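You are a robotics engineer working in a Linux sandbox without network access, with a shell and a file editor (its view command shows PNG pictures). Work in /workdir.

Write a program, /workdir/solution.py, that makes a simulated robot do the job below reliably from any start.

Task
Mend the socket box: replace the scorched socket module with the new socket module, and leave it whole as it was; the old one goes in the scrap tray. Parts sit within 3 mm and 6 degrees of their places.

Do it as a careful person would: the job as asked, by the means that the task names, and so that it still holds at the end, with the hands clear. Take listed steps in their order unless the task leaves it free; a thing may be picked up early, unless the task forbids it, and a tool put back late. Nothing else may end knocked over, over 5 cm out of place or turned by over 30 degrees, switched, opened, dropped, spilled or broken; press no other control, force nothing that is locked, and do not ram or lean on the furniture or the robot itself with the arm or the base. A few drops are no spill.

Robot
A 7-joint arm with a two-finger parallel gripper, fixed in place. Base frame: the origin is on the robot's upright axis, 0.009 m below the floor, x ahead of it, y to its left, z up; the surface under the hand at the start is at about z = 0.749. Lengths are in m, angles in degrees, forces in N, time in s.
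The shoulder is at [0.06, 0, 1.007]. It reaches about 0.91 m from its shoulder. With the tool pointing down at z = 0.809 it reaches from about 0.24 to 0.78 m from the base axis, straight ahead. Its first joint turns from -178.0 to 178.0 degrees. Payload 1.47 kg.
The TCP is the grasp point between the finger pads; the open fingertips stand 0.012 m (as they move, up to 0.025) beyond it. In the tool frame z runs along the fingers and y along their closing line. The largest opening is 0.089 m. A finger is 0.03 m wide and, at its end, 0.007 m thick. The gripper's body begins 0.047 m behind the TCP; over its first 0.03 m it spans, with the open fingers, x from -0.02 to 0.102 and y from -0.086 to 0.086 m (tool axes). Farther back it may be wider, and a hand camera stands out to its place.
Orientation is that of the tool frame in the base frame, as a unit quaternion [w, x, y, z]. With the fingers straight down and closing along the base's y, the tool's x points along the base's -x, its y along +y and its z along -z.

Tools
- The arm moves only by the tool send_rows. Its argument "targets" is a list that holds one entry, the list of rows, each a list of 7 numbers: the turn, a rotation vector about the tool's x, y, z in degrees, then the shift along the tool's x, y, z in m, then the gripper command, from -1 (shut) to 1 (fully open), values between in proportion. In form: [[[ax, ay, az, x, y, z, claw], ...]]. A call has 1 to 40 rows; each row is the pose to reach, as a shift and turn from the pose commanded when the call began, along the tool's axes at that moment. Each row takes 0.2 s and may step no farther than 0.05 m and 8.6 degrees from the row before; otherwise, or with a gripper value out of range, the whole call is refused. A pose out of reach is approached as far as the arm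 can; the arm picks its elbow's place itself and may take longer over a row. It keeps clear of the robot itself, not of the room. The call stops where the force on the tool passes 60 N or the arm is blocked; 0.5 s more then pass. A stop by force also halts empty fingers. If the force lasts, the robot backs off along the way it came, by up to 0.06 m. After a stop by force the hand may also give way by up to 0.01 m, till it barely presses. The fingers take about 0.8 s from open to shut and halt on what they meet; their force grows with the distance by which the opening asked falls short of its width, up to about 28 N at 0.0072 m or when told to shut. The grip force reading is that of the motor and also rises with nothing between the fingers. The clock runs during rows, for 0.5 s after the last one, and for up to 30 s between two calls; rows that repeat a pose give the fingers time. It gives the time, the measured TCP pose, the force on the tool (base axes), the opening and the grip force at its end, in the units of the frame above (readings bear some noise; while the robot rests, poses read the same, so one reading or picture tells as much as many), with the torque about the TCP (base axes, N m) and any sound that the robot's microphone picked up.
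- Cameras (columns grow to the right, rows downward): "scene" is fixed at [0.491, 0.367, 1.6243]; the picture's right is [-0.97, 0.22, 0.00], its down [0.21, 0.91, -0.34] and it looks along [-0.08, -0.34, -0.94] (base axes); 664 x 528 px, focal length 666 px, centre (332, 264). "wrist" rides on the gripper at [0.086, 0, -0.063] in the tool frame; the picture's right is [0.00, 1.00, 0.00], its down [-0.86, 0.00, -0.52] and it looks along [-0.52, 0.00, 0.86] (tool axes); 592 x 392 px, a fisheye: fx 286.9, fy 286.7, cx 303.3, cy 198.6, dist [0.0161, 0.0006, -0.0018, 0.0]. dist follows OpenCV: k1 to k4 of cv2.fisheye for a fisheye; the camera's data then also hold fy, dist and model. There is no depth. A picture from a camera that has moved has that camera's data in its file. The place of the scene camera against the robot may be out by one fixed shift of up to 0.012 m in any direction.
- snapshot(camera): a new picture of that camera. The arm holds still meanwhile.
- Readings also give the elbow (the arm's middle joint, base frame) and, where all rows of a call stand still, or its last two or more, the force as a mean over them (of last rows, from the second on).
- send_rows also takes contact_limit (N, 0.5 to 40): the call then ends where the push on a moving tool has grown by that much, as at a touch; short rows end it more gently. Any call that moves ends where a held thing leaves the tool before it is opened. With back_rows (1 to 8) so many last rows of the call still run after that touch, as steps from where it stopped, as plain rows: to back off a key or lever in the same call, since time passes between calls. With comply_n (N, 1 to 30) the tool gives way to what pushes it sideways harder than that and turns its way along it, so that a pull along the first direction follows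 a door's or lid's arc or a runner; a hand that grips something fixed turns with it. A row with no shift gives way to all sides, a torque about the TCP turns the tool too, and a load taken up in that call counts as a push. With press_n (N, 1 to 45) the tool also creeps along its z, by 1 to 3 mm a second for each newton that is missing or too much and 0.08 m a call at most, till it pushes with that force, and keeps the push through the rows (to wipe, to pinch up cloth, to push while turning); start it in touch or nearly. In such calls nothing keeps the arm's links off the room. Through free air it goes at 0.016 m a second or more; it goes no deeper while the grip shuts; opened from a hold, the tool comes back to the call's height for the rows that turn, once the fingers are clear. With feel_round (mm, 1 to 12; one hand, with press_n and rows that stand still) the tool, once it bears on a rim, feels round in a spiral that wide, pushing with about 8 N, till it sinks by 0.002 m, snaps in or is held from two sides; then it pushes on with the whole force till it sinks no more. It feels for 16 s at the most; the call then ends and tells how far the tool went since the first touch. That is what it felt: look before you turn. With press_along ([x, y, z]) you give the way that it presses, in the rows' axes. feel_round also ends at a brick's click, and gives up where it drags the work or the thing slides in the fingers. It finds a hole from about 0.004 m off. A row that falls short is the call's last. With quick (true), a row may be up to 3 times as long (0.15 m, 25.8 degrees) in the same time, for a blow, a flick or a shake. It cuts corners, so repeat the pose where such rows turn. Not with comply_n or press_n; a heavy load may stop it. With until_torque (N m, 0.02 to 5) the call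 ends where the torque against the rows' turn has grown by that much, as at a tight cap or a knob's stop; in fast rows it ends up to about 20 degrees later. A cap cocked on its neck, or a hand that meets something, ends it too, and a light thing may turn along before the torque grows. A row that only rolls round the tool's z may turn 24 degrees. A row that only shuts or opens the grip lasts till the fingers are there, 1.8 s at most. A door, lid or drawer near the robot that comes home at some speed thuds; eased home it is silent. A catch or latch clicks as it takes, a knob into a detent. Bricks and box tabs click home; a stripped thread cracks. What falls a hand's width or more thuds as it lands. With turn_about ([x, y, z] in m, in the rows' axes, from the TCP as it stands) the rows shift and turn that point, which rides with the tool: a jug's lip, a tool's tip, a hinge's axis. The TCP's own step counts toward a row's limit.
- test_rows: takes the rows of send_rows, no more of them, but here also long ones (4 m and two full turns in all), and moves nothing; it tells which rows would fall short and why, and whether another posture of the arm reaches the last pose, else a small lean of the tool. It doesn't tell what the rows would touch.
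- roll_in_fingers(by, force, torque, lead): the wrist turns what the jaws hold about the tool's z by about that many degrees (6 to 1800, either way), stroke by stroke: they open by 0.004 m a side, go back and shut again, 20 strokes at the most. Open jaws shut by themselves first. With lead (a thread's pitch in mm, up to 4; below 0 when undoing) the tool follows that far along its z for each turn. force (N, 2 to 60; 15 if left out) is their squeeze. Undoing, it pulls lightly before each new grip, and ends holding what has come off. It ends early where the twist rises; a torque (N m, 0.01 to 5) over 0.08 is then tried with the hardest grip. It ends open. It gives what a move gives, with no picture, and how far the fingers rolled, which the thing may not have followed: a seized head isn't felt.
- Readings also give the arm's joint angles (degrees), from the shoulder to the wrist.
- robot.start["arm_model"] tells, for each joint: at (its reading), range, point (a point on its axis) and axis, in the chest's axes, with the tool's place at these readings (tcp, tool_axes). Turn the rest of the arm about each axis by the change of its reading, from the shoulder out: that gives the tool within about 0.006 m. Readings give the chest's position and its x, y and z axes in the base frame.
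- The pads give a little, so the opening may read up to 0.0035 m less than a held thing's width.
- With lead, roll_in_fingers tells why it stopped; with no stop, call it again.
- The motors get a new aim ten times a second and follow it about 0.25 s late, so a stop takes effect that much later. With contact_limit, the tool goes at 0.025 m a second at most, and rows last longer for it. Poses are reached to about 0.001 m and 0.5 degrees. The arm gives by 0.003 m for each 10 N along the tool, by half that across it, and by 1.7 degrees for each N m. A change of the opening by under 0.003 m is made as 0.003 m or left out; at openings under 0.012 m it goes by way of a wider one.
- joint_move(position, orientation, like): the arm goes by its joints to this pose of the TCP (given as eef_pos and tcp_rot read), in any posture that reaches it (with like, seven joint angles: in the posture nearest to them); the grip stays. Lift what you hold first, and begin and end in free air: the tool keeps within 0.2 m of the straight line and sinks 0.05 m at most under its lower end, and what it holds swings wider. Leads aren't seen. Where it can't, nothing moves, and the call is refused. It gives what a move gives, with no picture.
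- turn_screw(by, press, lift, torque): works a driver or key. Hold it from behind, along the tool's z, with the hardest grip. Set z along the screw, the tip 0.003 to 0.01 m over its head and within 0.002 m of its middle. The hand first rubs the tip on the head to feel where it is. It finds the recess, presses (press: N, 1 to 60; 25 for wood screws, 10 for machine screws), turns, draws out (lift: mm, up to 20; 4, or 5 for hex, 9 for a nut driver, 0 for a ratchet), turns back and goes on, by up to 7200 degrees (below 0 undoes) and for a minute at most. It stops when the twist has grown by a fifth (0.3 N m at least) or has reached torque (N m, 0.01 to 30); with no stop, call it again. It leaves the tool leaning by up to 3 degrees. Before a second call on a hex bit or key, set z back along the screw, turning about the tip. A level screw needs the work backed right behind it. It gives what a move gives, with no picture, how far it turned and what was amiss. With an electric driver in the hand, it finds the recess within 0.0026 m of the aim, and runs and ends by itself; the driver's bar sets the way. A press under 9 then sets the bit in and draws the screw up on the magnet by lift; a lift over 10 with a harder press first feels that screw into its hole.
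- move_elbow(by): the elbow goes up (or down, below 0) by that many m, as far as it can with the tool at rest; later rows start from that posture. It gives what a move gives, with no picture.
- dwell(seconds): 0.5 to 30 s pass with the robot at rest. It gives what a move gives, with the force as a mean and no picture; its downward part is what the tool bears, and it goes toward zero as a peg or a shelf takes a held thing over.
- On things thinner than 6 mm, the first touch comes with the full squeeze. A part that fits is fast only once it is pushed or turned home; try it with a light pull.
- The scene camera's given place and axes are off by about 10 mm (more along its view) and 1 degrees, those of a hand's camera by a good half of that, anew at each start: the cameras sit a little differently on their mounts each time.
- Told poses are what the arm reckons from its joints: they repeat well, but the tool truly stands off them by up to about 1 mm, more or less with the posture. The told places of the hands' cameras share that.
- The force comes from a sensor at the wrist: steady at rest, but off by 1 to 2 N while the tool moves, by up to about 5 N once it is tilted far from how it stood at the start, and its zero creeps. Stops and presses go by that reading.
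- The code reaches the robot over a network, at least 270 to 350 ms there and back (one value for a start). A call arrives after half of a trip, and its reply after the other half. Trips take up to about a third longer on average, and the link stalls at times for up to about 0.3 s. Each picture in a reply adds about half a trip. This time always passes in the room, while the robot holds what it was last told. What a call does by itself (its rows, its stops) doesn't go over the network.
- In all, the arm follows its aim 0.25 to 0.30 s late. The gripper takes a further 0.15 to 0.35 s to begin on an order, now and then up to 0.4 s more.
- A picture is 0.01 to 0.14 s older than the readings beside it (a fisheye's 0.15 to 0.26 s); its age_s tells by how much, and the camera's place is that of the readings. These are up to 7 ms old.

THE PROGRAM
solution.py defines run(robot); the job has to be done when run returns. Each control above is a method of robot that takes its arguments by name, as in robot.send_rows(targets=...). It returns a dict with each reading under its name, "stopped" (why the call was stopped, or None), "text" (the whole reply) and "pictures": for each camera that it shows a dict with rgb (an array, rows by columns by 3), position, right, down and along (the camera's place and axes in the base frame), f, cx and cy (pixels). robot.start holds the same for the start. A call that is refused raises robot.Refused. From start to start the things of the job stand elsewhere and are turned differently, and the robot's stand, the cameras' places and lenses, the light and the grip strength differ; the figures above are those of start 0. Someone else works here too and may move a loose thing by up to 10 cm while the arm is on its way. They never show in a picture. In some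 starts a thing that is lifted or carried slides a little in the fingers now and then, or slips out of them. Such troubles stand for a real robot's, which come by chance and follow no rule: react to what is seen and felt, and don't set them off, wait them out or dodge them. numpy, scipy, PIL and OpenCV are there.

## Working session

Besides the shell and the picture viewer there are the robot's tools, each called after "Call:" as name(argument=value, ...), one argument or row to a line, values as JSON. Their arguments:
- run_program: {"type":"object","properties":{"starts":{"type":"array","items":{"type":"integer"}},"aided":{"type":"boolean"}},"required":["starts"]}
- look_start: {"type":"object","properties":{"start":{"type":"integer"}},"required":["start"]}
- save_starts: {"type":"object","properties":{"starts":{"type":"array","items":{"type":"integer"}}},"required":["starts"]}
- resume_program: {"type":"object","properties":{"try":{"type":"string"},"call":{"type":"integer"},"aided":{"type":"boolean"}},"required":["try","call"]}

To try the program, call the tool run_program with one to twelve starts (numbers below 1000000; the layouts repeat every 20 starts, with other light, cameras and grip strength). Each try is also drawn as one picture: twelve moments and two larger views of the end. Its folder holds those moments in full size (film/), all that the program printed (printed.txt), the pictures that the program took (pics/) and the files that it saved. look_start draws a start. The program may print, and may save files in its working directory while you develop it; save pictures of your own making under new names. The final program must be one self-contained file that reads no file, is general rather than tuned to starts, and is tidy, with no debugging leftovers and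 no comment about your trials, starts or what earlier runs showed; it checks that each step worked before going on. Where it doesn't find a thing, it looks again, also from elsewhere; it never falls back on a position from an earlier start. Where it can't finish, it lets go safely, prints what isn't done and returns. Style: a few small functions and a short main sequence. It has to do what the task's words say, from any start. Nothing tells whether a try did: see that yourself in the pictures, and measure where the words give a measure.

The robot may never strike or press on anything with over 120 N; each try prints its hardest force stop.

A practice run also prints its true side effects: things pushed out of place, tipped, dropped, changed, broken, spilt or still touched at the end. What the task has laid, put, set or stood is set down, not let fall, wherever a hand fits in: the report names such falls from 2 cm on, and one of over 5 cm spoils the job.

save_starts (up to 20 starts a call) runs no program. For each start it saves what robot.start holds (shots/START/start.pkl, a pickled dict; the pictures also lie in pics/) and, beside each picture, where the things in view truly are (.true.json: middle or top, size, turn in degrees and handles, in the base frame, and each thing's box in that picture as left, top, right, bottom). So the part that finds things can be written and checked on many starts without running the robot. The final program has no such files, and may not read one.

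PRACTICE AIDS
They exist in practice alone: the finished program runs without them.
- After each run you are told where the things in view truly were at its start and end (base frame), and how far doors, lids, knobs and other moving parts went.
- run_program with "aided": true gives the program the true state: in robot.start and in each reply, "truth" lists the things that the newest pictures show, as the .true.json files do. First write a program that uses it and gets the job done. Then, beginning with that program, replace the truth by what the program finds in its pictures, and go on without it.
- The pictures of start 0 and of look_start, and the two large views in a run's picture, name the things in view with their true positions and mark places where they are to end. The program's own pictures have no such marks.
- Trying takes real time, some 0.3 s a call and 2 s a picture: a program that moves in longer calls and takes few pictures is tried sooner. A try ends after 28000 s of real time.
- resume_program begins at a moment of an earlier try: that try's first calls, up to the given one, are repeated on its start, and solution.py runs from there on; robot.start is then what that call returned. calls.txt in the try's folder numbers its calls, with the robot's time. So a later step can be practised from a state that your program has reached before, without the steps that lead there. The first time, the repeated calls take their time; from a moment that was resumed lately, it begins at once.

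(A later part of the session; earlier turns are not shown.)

```bash
cd /workdir && ls && ls dev && cat dev/build.sh && cat dev/p1.py
```

```text
dev
pics
runs
shots
solution.py
start0
v
aided1.py
brief.sh
build.sh
debug.py
dims.py
ed.py
lib0.py
lib1.py
m.py
m_015.py
mont.py
p1.py
p2.py
p3.py
pick.py
seg.sh
show.py
st.py
t1.py
t10.py
t11.py
t12.py
t13.py
t2.py
t3.py
t4.py
t5.py
t6.py
t7.py
t8.py
t9.py
vis0.py
cd /workdir; cat dev/p1.py dev/p2.py dev/p3.py > dev/m.py; cat dev/m.py dev/debug.py > solution.py; python3 -c "import ast;ast.parse(open('solution.py').read())"; wc -l dev/m.py
"""Replace the scorched module of a socket box with the new one.

Each thing is modelled as a few coloured blocks. It is found by sliding drawings of it over a
picture and placed exactly by fitting its edges. Poses are 4 x 4 matrices in the base frame,
lengths are in m and angles in degrees. The box's origin is the seat of its middle module, with x
toward the lamp; the frame and the modules have their origins there when they are home.
"""
from collections import namedtuple
from contextlib import suppress
from itertools import product

import cv2
import numpy as np
from numpy.linalg import inv, norm
from scipy.optimize import least_squares
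from scipy.spatial.transform import Rotation


class Trouble(Exception):
    """A step did not go as planned, but may at another try."""


class Failure(Exception):
    """The job cannot be finished."""


# ---------------------------------------------------------------- poses

UP = np.array([0.0, 0.0, 1.0])


def rigid(at, rotation):
    m = np.eye(4)
    m[:3, :3], m[:3, 3] = rotation.as_matrix(), at
    return m


def pose(at=(0, 0, 0), yaw=0.0, pitch=0.0, roll=0.0):
    return rigid(at, Rotation.from_euler("ZYX", [yaw, pitch, roll], degrees=True))


def twist(step):
    return rigid(step[:3], Rotation.from_rotvec(step[3:], degrees=True))


def turn_of(m):
    return Rotation.from_matrix(m[:3, :3]).as_rotvec(degrees=True)


def yaw_of(m):
    return np.degrees(np.arctan2(-m[0, 1], m[1, 1]))


def raised(m, height):
    return pose(height * UP) @ m


def apply(m, points):
    return points @ m[:3, :3].T + m[:3, 3]


def unit(v):
    return v / (norm(v, axis=-1, keepdims=True) + 1e-12)


def grid(middle, radius, cell):
    """A level square of points."""
    steps = cell * np.arange(-round(radius / cell), round(radius / cell) + 1)
    return middle + np.stack(np.meshgrid(steps, steps, [0.0]), -1)[:, :, 0]


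# ---------------------------------------------------------------- shapes

Solid = namedtuple("Solid", "low high colour axes")
WHITE, DARK, GREY, BLACK = (215, 218, 216), (55, 57, 60), (150, 155, 157), (42, 44, 43)
WOOD, RED, GREEN, TAN = (120, 85, 60), (178, 68, 64), (65, 178, 92), (148, 122, 85)
BENCH = (120, 147, 120)


def solid(colour, half_x, half_y, bottom, top, x=0, y=0):
    """A block, given in mm."""
    low, high = np.array([[x - half_x, y - half_y, bottom], [x + half_x, y + half_y, top]]) / 1000
    return Solid(low, high, np.array(colour, float), None)


def oval(colour, half_long, half_short, x, y=0, yaw=0):
    """A mark on a module's face."""
    axes = (pose(yaw=yaw)[:3, :2] * [half_long, half_short]).T / 1000
    return solid(colour, half_long, half_long, 17, 17.05, x, y)._replace(axes=axes)


def module(colour, x=0):
    return [solid(DARK, 11.25, 20, -13.5, 0, x), solid(colour, 12.75, 24, 0, 10.5, x),
            solid(colour, 12.75, 21, 10.5, 17, x)]


def walls(colour, half_x, half_y, thick_x, thick_y, bottom, top):
    x, y = half_x - thick_x / 2, half_y - thick_y / 2
    return ([solid(colour, thick_x / 2, half_y, bottom, top, s * x, 0) for s in (-1, 1)]
            + [solid(colour, half_x, thick_y / 2, bottom, top, 0, s * y) for s in (-1, 1)])


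SHAPES = {
    "box": [solid(WOOD, 125, 70, -74.2, -30), solid(GREY, 49.5, 26.5, -30, 0),
            *module(WHITE, -26.5)[1:], solid(RED, 9.15, 16.8, 17, 17.2, -26.5),
            *module(WHITE, 26.5)[1:], oval(GREEN, 7.5, 7.5, 26.5)],
    "tray": [solid(RED, 47.5, 65, 0, 4), *walls(RED, 47.5, 65, 3, 3, 4, 25)],
    "frame": walls(WHITE, 52, 30, 12, 8.5, 11.5, 15) + walls(WHITE, 52, 30, 2.5, 2.5, 0, 11.5),
    "old module": module(TAN) + [oval(DARK, 8.5, 8.5, 1.5, 5)],
    "new module": module(WHITE),
}
SLOTS = [oval(DARK, 3.2, 1, *place) for place in ((6.25, 0, 0), (-3.7, 8, -30), (-3.7, -8, 30))]
FIXTURES = ("box", "tray")
FACES = [pose(), pose(pitch=-90), pose(roll=90), pose(pitch=180), pose(pitch=90), pose(roll=-90)]


def tip_reach(width):
    """How far the fingertips stand beyond the TCP at an opening."""
    return np.sqrt(0.055 ** 2 - (width / 2 - 0.00893) ** 2) - 0.03004


def fingers(width):
    tip = 1000 * tip_reach(width)
    return [solid(BLACK, half, out / 2, tip - 90, tip - back, 0, side * (500 * width + out / 2))
            for side in (-1, 1) for half, out, back in ((15, 8, 0), (16, 14, 15), (17, 40, 33))]


def bounds(shape):
    return np.min([s.low for s in shape], 0), np.max([s.high for s in shape], 0)


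def footing(shape, at):
    """The frame under a thing's middle, z along its most upright axis, and its size along that."""
    low, high = bounds(shape)
    face = max(FACES, key=lambda f: (at @ f)[2, 2])
    size = (high - low) @ np.abs(face[:3, :3])
    return at @ pose((low + high) / 2) @ face @ pose(-size[2] / 2 * UP), size


def stood(shape, turned, spot):
    """The pose of a thing that is turned like this and stands on the spot."""
    return pose(spot - footing(shape, turned)[0][:3, 3]) @ turned


def levelled(shape, at, spot):
    """The pose in which a thing lies flat on the spot, turned as nearly as can be like this."""
    foot = footing(shape, at)[0]
    return pose(spot, yaw_of(foot)) @ inv(foot) @ at


def outline(shape):
    """Points along a shape's edges, and the edges' directions there."""
    marks = []
    for s in shape:
        size = s.high - s.low
        if s.axes is None:
            marks += [(s.low + size * np.insert(corner, axis, part), np.eye(3)[axis])
                      for axis in range(3) for corner in product((0.0, 1.0), repeat=2)
                      for part in np.linspace(0.1, 0.9, min(int(size[axis] / 0.002), 24))]
        else:
            marks += [(s.low + size * [0.5, 0.5, 1] + [r.real, r.imag] @ s.axes, unit([-r.imag, r.real] @ s.axes))
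                      for r in np.exp(2j * np.pi * np.arange(20) / 20)]
    return np.array(marks).swapaxes(0, 1)


def cast(things, origin, rays):
    """What each ray meets first of the (shape, pose) pairs: its distance, colour and steepness."""
    depth, steep = np.full(len(rays), np.inf), np.zeros(len(rays))
    colour = np.tile(np.array(BENCH, float), (len(rays), 1))
    for shape, at in things:
        start, way = apply(inv(at), origin), rays @ at[:3, :3] + 1e-12
        slowness = np.ascontiguousarray(1 / way.T)
        for s in shape:
            a, b = (s.low - start)[:, None] * slowness, (s.high - start)[:, None] * slowness
            near = np.minimum(a, b)
            entry = near.max(0)
            hit = (0 < entry) & (entry < np.maximum(a, b).min(0)) & (entry < depth)
            if s.axes is not None:
                off = start + entry[:, None] * way - (s.low + s.high) / 2
                hit &= norm(off[:, :2] @ inv(s.axes[:, :2]), axis=1) < 1
            depth[hit], colour[hit] = entry[hit], s.colour
            steep[hit] = 1 - np.abs(at[2, near[:, hit].argmax(0)])
    return depth, colour, steep


# ---------------------------------------------------------------- seeing

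Edges = namedtuple("Edges", "view points pixels normals share")
RESTING = np.array([0.02, 0.02, 0.001, 0.3, 0.3, 20])   # expected error of a guess, as in twist()
PROPPED = np.array([0.02, 0.02, 0.015, 10, 10, 20])
PINCHED = np.array([0.003, 0.002, 0.005, 0.3, 2, 1])
MOUNTED = np.array([0.006, 0.006, 0.006, 0.7, 0.7, 0.7])


def tone(rgb):
    """Colours with their hue stressed over their brightness."""
    return np.float32(4 * rgb - 3 * rgb.mean(-1, keepdims=True))


class View:
    """A picture with its camera's lens and place."""

    def __init__(self, picture, mount=np.eye(4)):
        self.rgb = cv2.GaussianBlur(np.float32(picture["rgb"]), (0, 0), 0.6)
        axes = np.column_stack([picture[key] for key in ("right", "down", "along")])
        self.told = rigid(picture["position"], Rotation.from_matrix(axes))
        self.camera = self.told @ mount
        self.eye = self.camera[:3, 3]
        self.focal = np.array([picture["f"], picture.get("fy", picture["f"])])
        self.centre = np.array([picture["cx"], picture["cy"]])
        self.angles = np.linspace(0, 1.5, 1500)
        self.radii = np.tan(self.angles)
        if "dist" in picture:
            self.radii = self.angles * np.polyval([*picture["dist"][::-1], 1], self.angles ** 2)

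    def project(self, points, camera=None):
        q = apply(inv(self.camera if camera is None else camera), points)
        angle = np.arctan2(norm(q[..., :2], axis=-1), q[..., 2])
        radius = np.interp(angle, self.angles, self.radii)[..., None]
        return unit(q[..., :2]) * radius * self.focal + self.centre

    def colours(self, pixels):
        return cv2.remap(self.rgb, np.float32(pixels), None, cv2.INTER_CUBIC, None, cv2.BORDER_REPLICATE)

    def shows(self, things, points):
        """Which points are in the picture and not hidden."""
        pixels, rays = self.project(points), points - self.eye
        inside = ((pixels > 8) & (pixels + 8 < self.rgb.shape[1::-1])).all(1)
        inside &= unit(rays) @ self.camera[:3, 2] > 0.55
        return inside & (cast(things, self.eye, unit(rays))[0] > norm(rays, axis=1) - 0.0001)

    def draw(self, things, points, shade):
        """The colours to expect toward these points if upright faces lose this share of light."""
        _, colour, steep = cast(things, self.eye, unit(points.reshape(-1, 3) - self.eye))
        return (colour * (1 - shade * steep[:, None])).reshape(points.shape)

    def edges(self, shape, at, others, reach):
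        """Seek each visible edge point within so many pixels of where it is expected."""
        things, (points, ways) = others + [(shape, at)], outline(shape)
        seen = self.shows(things, apply(at, points))
        points, world = points[seen], apply(at, points[seen])
        sight = world - self.eye
        aside = 0.0025 * norm(sight, axis=1)[:, None] * unit(np.cross(sight, ways[seen] @ at[:3, :3].T))
        contrasts = np.array([self.draw(things, world + aside, shade) - self.draw(things, world - aside, shade)
                              for shade in (0.1, 0.7)])
        sharp = norm(contrasts, axis=2).max(0) > 80
        if sharp.sum() < 20:
            return Edges(self, points[:0], np.zeros((0, 2)), np.zeros((0, 2)), 0.0)
        pixels = self.project(world[sharp])
        normals = unit(self.project((world + aside)[sharp]) - pixels)
        offsets, found = self.steps(pixels, normals, unit(contrasts[:, sharp]), reach)
        pixels += offsets[:, None] * normals
        return Edges(self, points[sharp][found], pixels[found], normals[found], found.mean())

    def steps(self, pixels, normals, contrasts, reach):
        """Where along each normal the colour steps as expected, and whether it does at all."""
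        offsets = np.arange(-reach - 1, reach + 1.1, 0.5)
        lines = pixels[:, None] + offsets[:, None] * normals[:, None]
        along = normals[:, None, ::-1] * [1, -1]
        strips = np.mean([self.colours(lines + side * along) for side in (-1, 0, 1)], 0)
        slope = np.einsum("nsc,knc->kns", strips[:, 2:] - strips[:, :-2], contrasts).max(0)
        before, here, after, offsets = slope[:, :-2], slope[:, 1:-1], slope[:, 2:], offsets[2:-2]
        merit = here * ((here >= before) & (here > after)) * np.exp(-0.5 * (offsets / reach) ** 2)
        exact = offsets + 0.25 * (before - after) / np.minimum(before - 2 * here + after, -1e-6)
        return exact[np.arange(len(merit)), merit.argmax(1)], merit.max(1) > 6


def adjust(sightings, place, unknowns, spread):
    """The unknowns for which place(view, unknowns) -> (thing, camera) best explains the edges."""
    def misses(x):
        result = [x]
        for e in sightings:
            at, camera = place(e.view, x)
            off = ((e.view.project(apply(at, e.points), camera) - e.pixels) * e.normals).sum(1)
            result.append(np.sign(off) * np.sqrt(np.log1p((off / spread) ** 2) * 60 * spread / max(len(off), 1)))
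        return np.concatenate(result)
    return least_squares(misses, unknowns, method="lm", xtol=1e-3, ftol=1e-4).x


def fit(view, shape, guess, others, play):
    """Refine a guessed pose by the picture's edges. Gives how well it then fits, and the pose."""
    foot, size = footing(shape, guess)
    pivot = foot @ pose(size[2] * UP)
    rest = inv(pivot) @ guess

    def place(view, x):
        return pivot @ twist(x * play) @ rest, view.camera
    x, at = np.zeros(6), guess
    for reach in np.geomspace(np.clip(1.3 / norm(pivot[:3, 3] - view.eye), 5, 10), 2, 5):
        x = adjust([view.edges(shape, at, others, reach)], place, x, reach / 4)
        at = place(view, x)[0]
    return likeness(view, shape, at, others) * view.edges(shape, at, others, 1).share, at


def concord(picture, drawings):
    """How well each drawing agrees with each window of a picture in pattern and contrast, up to 1."""
    size = drawings[0].shape[:2]
    means = [cv2.blur(p, size[::-1], anchor=(0, 0)) for p in (picture, picture ** 2)]
    spread = (means[1] - means[0] ** 2).sum(2)[:picture.shape[0] - size[0] + 1, :picture.shape[1] - size[1] + 1]
    return np.array([2 * cv2.matchTemplate(picture, d, cv2.TM_CCOEFF) / np.prod(size)
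                     / (spread + d.var((0, 1)).sum() + 1) for d in drawings])


def likeness(view, shape, at, others):
    """The correlation between what picture and drawing add to the other things, on level faces."""
    low, high = bounds(shape)
    points = apply(at, np.random.default_rng(0).uniform(low - 0.012, high + 0.012, (2000, 3)))
    _, drawn, steep = cast(others + [(shape, at)], view.eye, unit(points - view.eye))
    use = view.shows(others, points) & (steep < 0.5)
    if use.sum() < 200:
        return 0.0
    without = view.draw(others, points[use], 0)
    added = [tone(c - without) for c in (view.colours(view.project(points[None, use]))[0], drawn[use])]
    return float(np.vdot(*(unit((c - c.mean(0)).ravel()) for c in added)))


def match(view, shape, faces, floor, spot, radius):
    """Slide drawings of a thing that stands on a floor over the picture; gives poses, best first."""
    low, high = bounds(shape)
    half = 0.55 * norm(high - low)
    cell, middle = min(half / 18, 0.005), spot + 0.7 * (high - low)[2] * UP
    picture = tone(view.colours(view.project(grid(middle, radius + half, cell))))
    patch, ground, hits = grid(middle, half, cell), ([solid(floor, 900, 900, -1, 0)], pose(spot)), []
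    for face in faces:
        poses = [stood(shape, pose(yaw=yaw) @ face, spot) for yaw in range(0, 360, 12)]
        scores = concord(picture, [tone(view.draw([ground, (shape, at)], patch, 0.45)) for at in poses])
        best, mid = scores.max(0), scores.shape[1] // 2
        for i, j in np.argwhere((best == cv2.dilate(best, np.ones((19, 19)))) & (best > 0.3)):
            shift = pose(((j - mid) * cell, (i - mid) * cell, 0))
            hits.append((best[i, j], shift @ poses[scores[:, i, j].argmax()]))
    return [at for _, at in sorted(hits, key=lambda hit: -hit[0])]
```

```bash
cd /workdir && cat dev/p2.py
```

```text
# ---------------------------------------------------------------- the arm

OPEN = 0.0888
BENCH_HEIGHT = 0.749   # only a first guess; the cameras and a touch give the true one
SHOULDER = np.array([0.06, 0.0, 1.007])
BODY = [solid(WHITE, 40, 55, -320, -47), solid(BLACK, 52, 22, -110, -50, 52)]


def tool_pose(tip, heading, lean=0.0, width=0.048):
    """Fingertips at tip, the hand leaning toward heading, its camera on the other side."""
    return pose(tip, heading, 180 + lean) @ pose(-tip_reach(width) * UP)


def lean_of(tool):
    return np.degrees(np.arctan2(tool[2, 0], -tool[2, 2]))


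def bearing(m):
    return np.degrees(np.arctan2(m[1, 3] - SHOULDER[1], m[0, 3] - SHOULDER[0]))


def wrist_turn(tool):
    """The heading, counted from the last joint's stop."""
    return (yaw_of(tool) - bearing(tool)) % 360


def strain(tool):
    """The cost of a pose that comes near the ends of the arm's reach or of the wrist's turn."""
    way = tool[:3, 3] - 0.247 * tool[:3, 2] - SHOULDER
    stretch = np.hypot(way @ tool[:3, 2], norm(np.cross(way, tool[:3, 2])) - 0.076)
    worst = max((stretch - 0.6) / 0.042, (abs(wrist_turn(tool) - 180) - 130) / 30, 0)
    return 2 * worst + 50 * max(0.42 - norm(tool[:2, 3]), 0) if worst < 1 else np.inf


def line(start, goal, step=0.03):
    """Rows on a straight way that turns round the side which the wrist allows."""
    headings = [bearing(m) + wrist_turn(m) for m in (start, goal)]
    first, last = (pose(yaw=-h) @ pose(-m[:3, 3]) @ m for h, m in zip(headings, (start, goal)))
    way, turn, tilt = (goal - start)[:3, 3], headings[1] - headings[0], turn_of(inv(first) @ last)
    count = int(max(norm(way) / step, (abs(turn) + norm(tilt)) / 7.5)) + 1
    return [pose(start[:3, 3] + s * way, headings[0] + s * turn) @ first @ twist([0, 0, 0, *s * tilt])
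            for s in np.arange(1, count + 1) / count]


def upright(tool):
    """A pose near this one in which the hand can turn freely."""
    at = tool[:3, 3].copy()
    at[:2] = unit(at[:2]) * np.clip(norm(at[:2]), 0.42, 0.6)
    return pose(at, yaw_of(tool), 180)


def lookout(point):
    """A pose from which the wrist camera looks down on a point of the bench."""
    tip = unit(point[:2]) * np.clip(norm(point[:2]) - 0.04, 0.4, 0.74)
    return tool_pose([*tip, BENCH_HEIGHT + 0.23], bearing(pose(point)) + 180, 25)


def clearance(things, points):
    """The least distance between points and (shape, pose) pairs."""
    gaps = [1.0]
    for shape, at in things:
        local = np.ascontiguousarray(apply(inv(at), points).T)
        gaps += [norm(local - local.clip(s.low[:, None], s.high[:, None]), axis=0).min(initial=1) for s in shape]
    return min(gaps)


class Arm:
    """Moves the tool and keeps the latest readings."""

    def __init__(self, robot):
        self.robot, self.opening, self.pinch, self.heard = robot, OPEN, 0.0, ""
        self.note(robot.start)

    def note(self, reply, aim=None):
        """Keep the readings. Rows count from the pose last commanded, which is only felt roughly."""
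        self.tool = rigid(reply["eef_pos"], Rotation.from_quat(np.roll(reply["tcp_rot"], -1)))
        self.width, self.squeeze = reply["width"], reply["grip_force"]
        self.force, self.elbow = reply["wrist_force"], reply["elbow"][2]
        self.heard += str(reply.get("heard", ""))
        miss = np.eye(4) if aim is None else inv(self.tool) @ aim
        trust = 0.7 * (norm(miss[:3, 3]) < 0.003 and norm(turn_of(miss)) < 1.5)
        self.aim = self.tool @ twist(trust * np.array([*miss[:3, 3], *turn_of(miss)]))

    def snapped(self):
        return self.heard.rfind("snap") > self.heard.rfind("pop")

    def rows(self, poses):
        steps = [inv(self.aim) @ m for m in poses]
        return [np.array([[*turn_of(s), *s[:3, 3], 2 * self.opening / OPEN - 1] for s in steps]).tolist()]

    def send(self, poses, **options):
        """Go through the poses; tells whether the arm was stopped on the way."""
        reply = self.robot.send_rows(targets=self.rows(poses), **options)
        self.note(reply, None if reply["stopped"] or "press_n" in options else poses[-1])
        if self.pinch and (self.width < self.pinch - 0.004 or "left the tool" in reply["text"]):
            self.grip(0.0)
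            raise Trouble("a part slipped in the fingers")
        return bool(reply["stopped"])

    def grip(self, opening):
        """Set the opening; pinch is then the width of what is held, or 0."""
        self.opening, self.pinch = opening, 0.0
        self.send([self.aim] * 2)
        if opening == 0 and self.width > 0.004 and self.squeeze > 8:
            self.pinch = self.width

    def move(self, goal):
        """Go straight to a pose, in shorter legs where a joint would run out, keeping the elbow up."""
        leg = 22
        while leg > 3:
            path = line(self.tool, goal)
            short = "would fall short" in self.robot.test_rows(targets=self.rows(path[:leg]))
            if not short and self.send(path[:leg]):
                raise Trouble("the arm met something")
            if short or (len(path) > 5 and self.elbow < SHOULDER[2] + 0.19):
                self.note(self.robot.move_elbow(by=0.3))
            if short:
                leg = leg * 3 // 5
            elif len(path) <= leg:
                return
        raise Trouble("a pose is out of reach")

    def swing(self, goal):
        """Go to a pose high over the bench by the joints, ending with the elbow up."""
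        turn = np.roll(Rotation.from_matrix(goal[:3, :3]).as_quat(), 1)
        like = [float(bearing(goal)), 0, 0, 100, 0, 90, float(180 - wrist_turn(goal))]
        try:
            self.note(self.robot.joint_move(position=goal[:3, 3].tolist(), orientation=turn.tolist(), like=like))
        except self.robot.Refused as refusal:
            raise Trouble("a pose is out of reach") from refusal

    def feel(self, goal, force=4.0):
        """Go slowly toward a pose; tells whether the tool touched something."""
        return self.send(line(self.tool, goal, 0.003)[:40], contact_limit=force)

    def push(self, force, way, poses, **options):
        self.send(poses, press_n=force, press_along=(way @ self.tool[:3, :3]).tolist(), **options)

    def push_home(self, depth):
        """Push down ever harder until a snap is heard or the tool has sunk too deep, then ease off."""
        start = self.tool
        for force in (10, 16, 24, 32, 40, 45, 45):
            self.push(force, -UP, [self.aim] * 6, comply_n=2)
            if self.snapped() or (start - self.tool)[2, 3] > depth + 0.004:
                break
        else:
            self.send([raised(self.aim, -0.003)] * 3)
        self.push(1, -UP, [self.aim] * 6, comply_n=2)


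# ---------------------------------------------------------------- where things are

HOVER = 0.04
SURE, LIKELY, FAINT = 0.6, 0.4, 0.28   # how well a model fits a picture
LOOKOUTS = ((0.15, -0.15), (0.15, 0.1), (-0.15, 0.1), (-0.15, -0.15), (0.0, -0.2), (0.0, 0.0))


class Work:
    """Knows where the things are, looks for them, and takes the hand around them."""

    def __init__(self, robot):
        self.robot, self.arm, self.mount = robot, Arm(robot), np.eye(4)
        self.camera_to_tool = inv(View(robot.start["pictures"]["wrist"]).told) @ self.arm.tool
        self.at = {}                                       # poses of the things that stand about
        self.seated = {"frame": 0.0, "old module": 0.0}    # parts in the box, and how proud they are
        self.held = self.hold = None                       # the part in the hand, and its pose there
        self.bench, self.clutter, self.flat, self.setbacks = BENCH_HEIGHT, np.zeros((0, 3)), (), 0

    def shape(self, name):
        parts = self.seated.items() if name == "box" else ()
        return SHAPES[name] + [s._replace(low=s.low + proud * UP, high=s.high + proud * UP)
                               for part, proud in parts for s in SHAPES[part]]

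    def seat(self, name):
        """From now on the part counts as a piece of the box."""
        self.seated[name] = max((self.at.pop(name) - self.at["box"])[2, 3], 0)

    def foot(self, name):
        return footing(self.shape(name), self.at[name])[0]

    def standing(self, but=None):
        return [(self.shape(name), at) for name, at in self.at.items() if name not in (but, self.held)]

    def in_hand(self, tool, but=None):
        held = [(SHAPES[self.held], tool @ self.hold)] if self.held not in (None, but) else []
        return [(fingers(self.arm.width), tool)] + held

    def others(self, name):
        return self.standing(name) + self.in_hand(self.arm.tool, name)

    def look(self):
        """A new wrist view; its place also tells where the tool has come to rest."""
        view = View(self.robot.snapshot(camera="wrist")["pictures"]["wrist"], self.mount)
        self.arm.tool = view.told @ self.camera_to_tool
        return view

    def floor(self, point, bearers=FIXTURES):
        """The colour of the surface below a point, and the spot on it."""
        above = np.array([*point[:2], self.bench + 1])
        depth, colour, _ = cast([(self.shape(name), self.at[name]) for name in bearers], above, -UP[None])
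        return colour[0], above - min(depth[0], 1) * UP

    def guesses(self, view, name):
        """Sets of poses to try: where the thing was, around there, then all over the picture."""
        shape, (faces, bearers) = self.shape(name), (FACES[:1], ()) if name in FIXTURES else (FACES[:4], FIXTURES)

        def around(point, radius, bearers=bearers):
            return match(view, shape, faces, *self.floor(point, bearers), radius)
        if name in self.at:
            yield [levelled(shape, self.at[name], self.floor(self.foot(name)[:3, 3], bearers)[1])]
            yield [self.at[name]] + around(self.at[name][:3, 3], 0.04)[:4]
        tried = []
        for hit in around(view.eye, 1.1 * (view.eye[2] - self.bench), ()):
            if len(tried) < 5 and all(norm(hit[:3, 3] - point) > 0.04 for point in tried):
                tried.append(hit[:3, 3])
                yield around(hit[:3, 3], 0.03)[:4]
        if bearers:
            yield around(self.at["tray"][:3, 3], 0.06)[:4]
            yield around(apply(self.at["box"], np.array([0, -0.05, 0])), 0.14)[:4]

    def locate(self, view, name, needed=LIKELY):
        """Seek a thing in one picture; away from its old place it has to fit as well as needed."""
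        shape, others, best, found = self.shape(name), self.others(name), FAINT, None
        before = self.at.get(name, np.eye(4))
        plays = [(RESTING, 0.0)] + [(PROPPED, 0.1)] * (name not in self.flat)
        for guesses in self.guesses(view, name):
            for guess, (play, doubt) in product(guesses, plays):
                score, at = fit(view, shape, guess, others, play)
                if score - doubt > best and (score > needed or norm((at - before)[:3, 3]) < 0.012):
                    best, found = score - doubt, at
            if best > SURE:
                break
        if found is None:
            return False
        turned_round = name not in ("box", "old module") and np.trace(inv(before)[:2] @ found[:, :2]) < 0
        self.at[name] = found @ pose(yaw=180 * turned_round)
        return True

    def find(self, name, view=None):
        """Look for a thing, if need be from other places; gives the view that shows it."""
        points = [apply(self.at["box"], np.array([x, y, 0])) for x, y in LOOKOUTS]
        last = [self.at[name][:3, 3]] if name in self.at else []
        view = view or self.look()
        for needed, point in product((SURE, 0.5, LIKELY), last + points):
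            if self.locate(view, name, needed):
                return view
            self.arm.opening = 0.0 if self.held else OPEN
            self.travel(lookout(point))
            view = self.look()
        raise Failure(f"the {name} is not to be seen")

    def sight_held(self, first_hold):
        """Measure the held part and the box in one picture."""
        view, others = self.look(), self.others(self.held)
        shape, guess = SHAPES[self.held] + SLOTS * (self.held == "new module"), self.arm.tool @ first_hold
        best = LIKELY
        for slid in (0.0, 0.006):
            score, at = fit(view, shape, raised(guess, -slid), others, PINCHED)
            if score > best:
                best, self.hold = score + 0.03, inv(self.arm.tool) @ at
        if not self.locate(view, "box"):
            raise Trouble("the box is not to be seen")

    def obstacles(self, but=None):
        """Points all over the tops of the things."""
        things, sky = self.standing(but), self.at["box"][:3, 3] + 20 * UP
        rays = unit(grid(self.foot("box")[:3, 3], 0.36, 0.004).reshape(-1, 3) - sky)
        depth = cast(things, sky, rays)[0]
        return sky + rays[depth < np.inf] * depth[depth < np.inf, None]

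    def travel(self, goal):
        """Go up as far as needed to clear everything, across, and down to the goal."""
        start, points = self.arm.tool, self.obstacles()
        turning = abs(wrist_turn(goal) - wrist_turn(start)) > 70
        for level in max(start[2, 3], goal[2, 3]) + np.arange(0, 0.15, 0.02):
            first, last = (raised(m, level - m[2, 3]) for m in (start, goal))
            stops = [first, upright(first), upright(last), last] if turning else [first, last]
            swept = [thing for a, b in zip(stops, stops[1:]) for m in line(a, b, 0.015)
                     for thing in self.in_hand(m) + [(BODY, m)]]
            if clearance(swept, points) > (0.04 if turning else 0.015):
                break
        for before, stop in zip([start] + stops, stops + [goal]):
            if not np.allclose(before, stop, atol=0.005):
                self.arm.move(stop)

    def hover(self, name, tool):
        """Go over a tool pose at a thing and look at the thing again; gives the corrected pose."""
        offset = inv(self.at[name]) @ tool
        self.travel(raised(tool, HOVER))
        view = self.find(name)
        if name == "new module" and self.at[name][2, 2] > 0.9:
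            fits = [fit(view, SHAPES[name] + SLOTS, self.at[name] @ pose(yaw=turn), self.others(name), RESTING)
                    for turn in (0, 180)]
            self.at[name] = max(fits, key=lambda found: found[0])[1]
        off = inv(self.arm.tool) @ raised(self.at[name] @ offset, HOVER)
        if norm(off[:3, 3]) > 0.01 or norm(turn_of(off)) > 10:
            raise Trouble(f"the {name} is not where it was")
        return self.at[name] @ offset
```

```bash
cd /workdir && cat dev/p3.py
```

```text
# ---------------------------------------------------------------- getting to know the bench

def persist(work, step, *arguments, tries=3):
    """Do a step; after a setback lift the hand clear and begin anew."""
    for work.setbacks in range(tries):
        try:
            if work.setbacks and work.arm.tool[2, 3] < work.bench + 0.17:
                work.arm.move(raised(work.arm.tool, HOVER))
            return step(work, *arguments)
        except Trouble as trouble:
            print(f"Setback: {trouble}.")
    raise Failure("too many setbacks")


def spot_box(work):
    """Find the box roughly, moving the arm about if it is not in sight."""
    views = [View(work.robot.start["pictures"][camera]) for camera in ("wrist", "scene")]
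    for angle in (15, 55, -25, -60):
        if any(work.locate(view, "box") for view in views):
            return
        work.arm.swing(lookout(pose(yaw=angle)[:3, 0] * 0.5))
        views = [work.look(), View(work.robot.snapshot(camera="scene")["pictures"]["scene"])]
    raise Failure("the box is not to be seen")


def calibrate(work, sightings, height=None):
    """Work out the box's pose and how the wrist camera sits, from the edges in several views."""
    x, y, z = work.at["box"][:3, 3]
    box = pose((x, y, height or z), yaw_of(work.at["box"]))
    play = np.array([0.02, 0.02, 0.0001 if height else 0.02, 0.1, 0.1, 20])

    def place(view, x):
        return box @ twist(x[:6] * play), view.told @ twist(x[6:] * MOUNTED)
    best = adjust(sightings, place, adjust(sightings, place, np.zeros(12), 5), 1)
    work.at["box"], work.mount = box @ twist(best[:6] * play), twist(best[6:] * MOUNTED)
    work.bench = work.foot("box")[2, 3]


def measure_box(work):
    """Look at the box from several sides and touch its top."""
    arm, sightings = work.arm, []
    arm.opening = OPEN
    arm.swing(lookout(work.at["box"][:3, 3]))
    for stance in (None, (-90, 40), (180, 0), (0, 0), (-90, 0)):
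        if stance:
            arm.move(work.at["box"] @ tool_pose((0, 0, 0.045), *stance))
        view = work.find("box")
        shape, others = work.shape("box"), work.others("box")
        sightings.append(view.edges(shape, fit(view, shape, work.at["box"], others, PROPPED)[1], others, 2))
        calibrate(work, sightings)
    top = work.at["box"] @ ON_MODULE
    arm.grip(0.0)
    if not arm.feel(raised(top, -0.008)) or (arm.tool - top)[2, 3] > 0.008:
        raise Trouble("the box is not where it was seen")
    calibrate(work, sightings, (work.at["box"] + arm.tool - top)[2, 3])
    work.flat = FIXTURES
    arm.move(raised(top, HOVER))


def odd_spots(work, view):
    """The points around the box that show neither bare bench nor a known thing."""
    points = grid(work.foot("box")[:3, 3], 0.45, 0.004)
    seen = view.shows(work.others(None), points.reshape(-1, 3)).reshape(points.shape[:2])
    colours = view.colours(view.project(points)) + 10
    bare = np.median(colours[seen], 0)
    odd = seen & ((norm(unit(colours) - unit(bare), axis=2) > 0.075) | (colours.sum(2) < 0.45 * bare.sum()))
    odd = cv2.morphologyEx(np.uint8(odd), cv2.MORPH_OPEN, np.ones((3, 3)))
    return points[::2, ::2][odd[::2, ::2] > 0]


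def survey(work):
    """Find the tray, the new module and the bare parts of the bench."""
    work.arm.opening = OPEN
    work.travel(lookout(apply(work.at["box"], np.array([0.04, -0.05, 0]))))
    view = work.find("tray")
    work.find("new module", view)
    work.clutter = odd_spots(work, view)


# ---------------------------------------------------------------- choosing grips and places

# How a part is handled at its seat: the tool's pose on it and its width there, and the heights
# over the seat at which it is still free and at which it has gone in.
Part = namedtuple("Part", "grip width free entered")
FRAME = Part(tool_pose((0, 0, 0.002), 0, 0, 0.06), 0.06, 0.009, 0.0038)
# Only a corner of each finger fits on a module without pinching its neighbours.
MODULE = Part(tool_pose((-0.0093, 0, 0.0108), 0, 35), 0.048, 0.021, 0.0148)
ON_MODULE = tool_pose((0, 0, 0.017), -90, 0, 0.0)   # the shut fingertips on the middle module
PARTS = {"frame": FRAME, "old module": MODULE, "new module": MODULE}
Move = namedtuple("Move", "cost tool width place target")


def awkwardness(work, tool, width, points, floor):
    """The cost of a tool pose by the arm's reach and by what stands near the open hand."""
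    hand = [(fingers(width + 0.012) + BODY, tool)]
    lowest = tool[2, 3] + min(np.minimum(s.low * tool[2, :3], s.high * tool[2, :3]).sum() for s in hand[0][0])
    if strain(tool) == np.inf or lowest < floor + 0.003:
        return np.inf
    gap = clearance(hand, points[points[:, 2] > floor + 0.003])
    low, tall = (clearance(hand, work.clutter + height * UP) < 0.004 for height in (0.012, 0.1))
    return strain(tool) + max(12 - 1000 * gap, 0) + 15 * low + tall if gap > 0.0015 else np.inf


def grips(work, name):
    """Ways to pinch a part as it lies: (cost, tool pose, width, whether it suits the seat)."""
    at, part = work.at.get(name, work.at["box"]), PARTS[name]
    if at[2, 2] > 0.9:
        yield from ((0, at @ pose(yaw=turn) @ part.grip, part.width, True) for turn in (0, 180))
    if name in work.seated:
        return
    pieces = [SHAPES[name]] + ([[bar] for bar in walls(WHITE, 52, 30, 12, 8.5, 0, 15)] if part is FRAME else [])
    for piece, turn, lean, back in product(pieces, range(0, 360, 90), (0, 15, 30, 55), (0, 0.006)):
        foot, size = footing(piece, at)
        width = size[0 if turn % 180 else 1]
        height = max(0.0035 + 0.015 * np.sin(np.radians(lean)), size[2] / 2 - 0.006)
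        tool = foot @ tool_pose(height * UP, turn, lean, min(width, OPEN)) @ pose(-back * UP)
        local = inv(work.at["box"]) @ tool
        room_to_lean = local[1, 3] < -0.1 and abs(local[1, 1]) > 0.9
        if width < 0.07 and (lean < 45 or room_to_lean):
            yield 1 + lean / 20 + 500 * back + 100 * abs(width - part.width), tool, width, False


def free_spots(work, name, points):
    """Spots of bare bench between the robot and the box, with their costs."""
    points, liked = np.vstack([points, work.clutter])[:, :2], -0.2 if name == "frame" else 0.02
    spots = []
    for x, y in product(np.arange(-0.22, 0.23, 0.04), (-0.165, -0.2)):
        spot = apply(work.foot("box"), np.array([x, y, 0]))
        room = norm(points - spot[:2], axis=1).min()
        spots.append((10 * abs(x - liked) - 10 * y + 200 * max(0.09 - room, 0), spot))
    return sorted(spots, key=lambda spot: spot[0])[:5]


def targets(work, name, hold, spot):
    """Poses for a held part on a spot, square to the box, which leave the hand pointing down."""
    box = work.at["box"]
    for face, turn in product(FACES, range(0, 360, 90)):
        turned = pose(yaw=yaw_of(box) + turn) @ face
        tool = turned @ inv(hold)
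        if abs(tool[:3, 1] @ box[:3, 1]) > 0.9 and -38 < lean_of(tool) < 52:
            yield stood(SHAPES[name], turned, spot)


def moves(work, name, goal):
    """Ways to take a part to its goal, or to the bench for a better grip, with their costs."""
    points, tool_now, box = work.obstacles(name), work.arm.tool, work.at["box"]
    places = [("bench", *spot) for spot in free_spots(work, name, points)]
    places += [("tray", 0, work.floor(work.at["tray"][:3, 3])[1])] * (goal == "tray")
    at = tool_now @ work.hold if work.held else work.at.get(name, box)
    floor = footing(SHAPES[name], at)[0][2, 3]
    for cost, tool, width, suits in [(0, tool_now, work.arm.pinch, False)] if work.held else grips(work, name):
        lying = not work.held and name not in work.seated
        cost += awkwardness(work, tool, width, points, floor) if lying else min(strain(tool), 50)
        cost += abs(wrist_turn(tool) - wrist_turn(tool_now)) / 200
        hold = inv(tool) @ at
        options = [(strain(raised(box @ inv(hold), 0.06)), "box", box)] * (suits and goal == "box")
        for place, extra, spot in places if cost < np.inf else ():
            for target in targets(work, name, hold, spot):
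                still_to_do = 0 if place == goal else 20 * (2 - target[2, 2])
                options.append((extra + still_to_do + awkwardness(work, target @ inv(hold), width, points, spot[2]),
                                place, target))
        for extra, place, target in options:
            turning = abs(wrist_turn(target @ inv(hold)) - wrist_turn(tool)) / 150
            yield Move(cost + extra + turning, tool, width, place, target)


# ---------------------------------------------------------------- handling the parts

SIDEWAYS = np.array([(0, 1), (0, -1), (1.3, 0), (-1.3, 0)])


def rock_loose(arm, seat):
    """Rock a gripped part out of the box, pulling with less than the block's weight."""
    start, pivot, pull = arm.tool, raised(seat, -0.005), 7.0
    for axis in np.eye(6)[[4, 3] * 8]:
        tilts = (1.5, 3, 3, 1.5, 0, -1.5, -3, -3, -1.5, 0)
        arm.push(pull, UP, [pivot @ twist(tilt * axis) @ inv(pivot) @ arm.tool for tilt in tilts])
        pull += 0.25
        if (arm.tool - start)[2, 3] > 0.017:
            if arm.force[2] > -4:
                return
            arm.feel(start)
            pull *= 0.7
    raise Trouble("a part does not come loose")


def pick(work, name, move):
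    arm, host = work.arm, "box" if name in work.seated else name
    arm.opening = move.width + 0.012
    tool = work.hover(host, move.tool)
    arm.move(raised(tool, 0.8 * HOVER))
    if arm.feel(tool) and (arm.tool - tool)[2, 3] > 0.003:
        raise Trouble(f"the fingers met something beside the {name}")
    arm.grip(0.0)
    work.held, work.hold = name, inv(arm.tool) @ work.at[host]
    work.seated.pop(name, None)
    try:
        if abs(arm.pinch - move.width) > 0.005:
            raise Trouble(f"the fingers missed the {name}")
        if host == "box" or arm.feel(raised(tool, 0.008), 6):
            rock_loose(arm, work.at[host])
    except Trouble:
        recover(work, name)
        raise
    arm.move(raised(tool, HOVER))


def release(work):
    """Open the fingers, rise, and note where the part was left."""
    arm, name = work.arm, work.held
    work.at[name], work.held = arm.tool @ work.hold, None
    arm.grip(min(arm.width + 0.014, OPEN))
    arm.move(raised(arm.tool, HOVER))


def recover(work, name):
    """Give up a grip that has failed, and see where the part is now."""
    release(work)
    work.arm.grip(OPEN)
    work.find(name)
    off = inv(work.at["box"]) @ work.at[name]
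    if norm(off[:2, 3]) < 0.003 and off[2, 3] < PARTS[name].entered and np.abs(off.diagonal()).min() > 0.98:
        work.seat(name)


def set_down(work, name, move):
    arm, tool = work.arm, move.target @ inv(work.hold)
    if move.place == "tray":
        tool = raised(work.hover("tray", raised(tool, 0.05)), -0.05)
    work.travel(raised(tool, HOVER))
    for force in (3, 8):
        if not arm.feel(raised(tool, -0.015), force):
            raise Trouble(f"the {name} found no footing")
        if (arm.tool - tool)[2, 3] < 0.01:
            break
    release(work)


def insert(work, name):
    """Lower the held part into its seat by sight, trying a little aside where it catches."""
    arm, part, first_hold = work.arm, PARTS[name], work.hold

    def over_seat(x, y, height):
        return work.at["box"] @ pose((x, y, height)) @ inv(work.hold)
    work.travel(over_seat(0, 0, HOVER))
    work.sight_held(first_hold)
    for x, y in 0.0006 * np.array([(0, 0), *(reach * way for reach in (1, 2, 3) for way in SIDEWAYS)]):
        arm.feel(over_seat(x, y, part.free + 0.002))
        work.sight_held(first_hold)
        arm.feel(over_seat(x, y, part.free))
        arm.feel(over_seat(x, y, -0.002))
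        if (arm.tool - over_seat(x, y, part.entered))[2, 3] < 0:
            if part is FRAME:
                arm.push_home(part.entered)
            release(work)
            work.seat(name)
            return
    raise Trouble(f"the {name} does not go in")


def shift(work, name, goal):
    """Take a part one grip nearer to its goal; tells whether it is there."""
    if work.held and not work.arm.pinch:
        recover(work, name)
    if goal == "box" and name in work.seated:
        return True
    ways = [move for move in moves(work, name, goal) if move.cost < np.inf]
    if not ways:
        raise Trouble(f"there is no way to take the {name} to the {goal}")
    variety = np.random.default_rng(work.setbacks)
    move = min(ways, key=lambda way: way.cost + variety.uniform(0, max(work.setbacks - 1, 0)))
    if not work.held:
        pick(work, name, move)
    if move.place == "box":
        insert(work, name)
    else:
        set_down(work, name, move)
    return move.place == goal


def bring(work, name, goal):
    """Take a part to the "bench", the "tray" or the "box", with as many grips as that needs."""
    if not any(persist(work, shift, name, goal, tries=8) for _ in range(8)):
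        raise Failure(f"the {name} could not be taken to the {goal}")


def press_module(work, name):
    """Press a module home with the shut fingertips, as it would tilt in the grip."""
    arm = work.arm
    arm.opening = 0.0
    tool = work.hover("box", work.at["box"] @ ON_MODULE)
    arm.feel(raised(tool, 0.7 * HOVER))
    arm.feel(raised(tool, -0.003))
    if (arm.tool - tool)[2, 3] < MODULE.entered:
        arm.push_home(MODULE.entered)
    work.seated[name] = (arm.tool - tool)[2, 3]
    arm.move(raised(tool, HOVER))


def install(work, name):
    """Put a part in its seat; it has to snap in and lie at its depth, or it is taken out again."""
    for attempt in range(3):
        if attempt:
            bring(work, name, "bench")
        work.arm.heard = ""
        bring(work, name, "box")
        if PARTS[name] is MODULE:
            persist(work, press_module, name)
        if work.arm.snapped() and abs(work.seated[name]) < 0.0025:
            return
    raise Failure(f"the {name} does not snap in")


def is_in_tray(work, name):
    work.find(name)
    return (np.abs((inv(work.at["tray"]) @ work.foot(name))[:3, 3]) < (0.04, 0.055, 0.02)).all()


def scrap(work, name):
    for _ in range(3):
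        bring(work, name, "tray")
        if persist(work, is_in_tray, name):
            return
    raise Failure(f"the {name} does not stay in the tray")


def withdraw(work):
    """Set down whatever is still held, and lift the hand clear."""
    if work.arm.pinch:
        work.arm.feel(raised(work.arm.tool, -0.12))
        release(work)
    work.arm.send(line(work.arm.tool, raised(work.arm.tool, 0.08)))


def run(robot):
    work = Work(robot)
    steps = [("find the box", persist, spot_box),
             ("measure the box", persist, measure_box),
             ("find the other things", persist, survey),
             ("take the cover frame off", bring, "frame", "bench"),
             ("put the scorched module in the scrap tray", scrap, "old module"),
             ("fit the new module", install, "new module"),
             ("put the cover frame back", install, "frame")]
    try:
        while steps:
            _, action, *arguments = steps[0]
            action(work, *arguments)
            steps.pop(0)
        print("The socket box is mended.")
    except (Failure, robot.Refused) as failure:
        print(f"Stopped: {failure}. Not done: {'; '.join(step[0] for step in steps)}.")
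        if work.held:
            with suppress(Failure, robot.Refused):
                bring(work, work.held, "bench")
    with suppress(Trouble, robot.Refused):
        withdraw(work)
```

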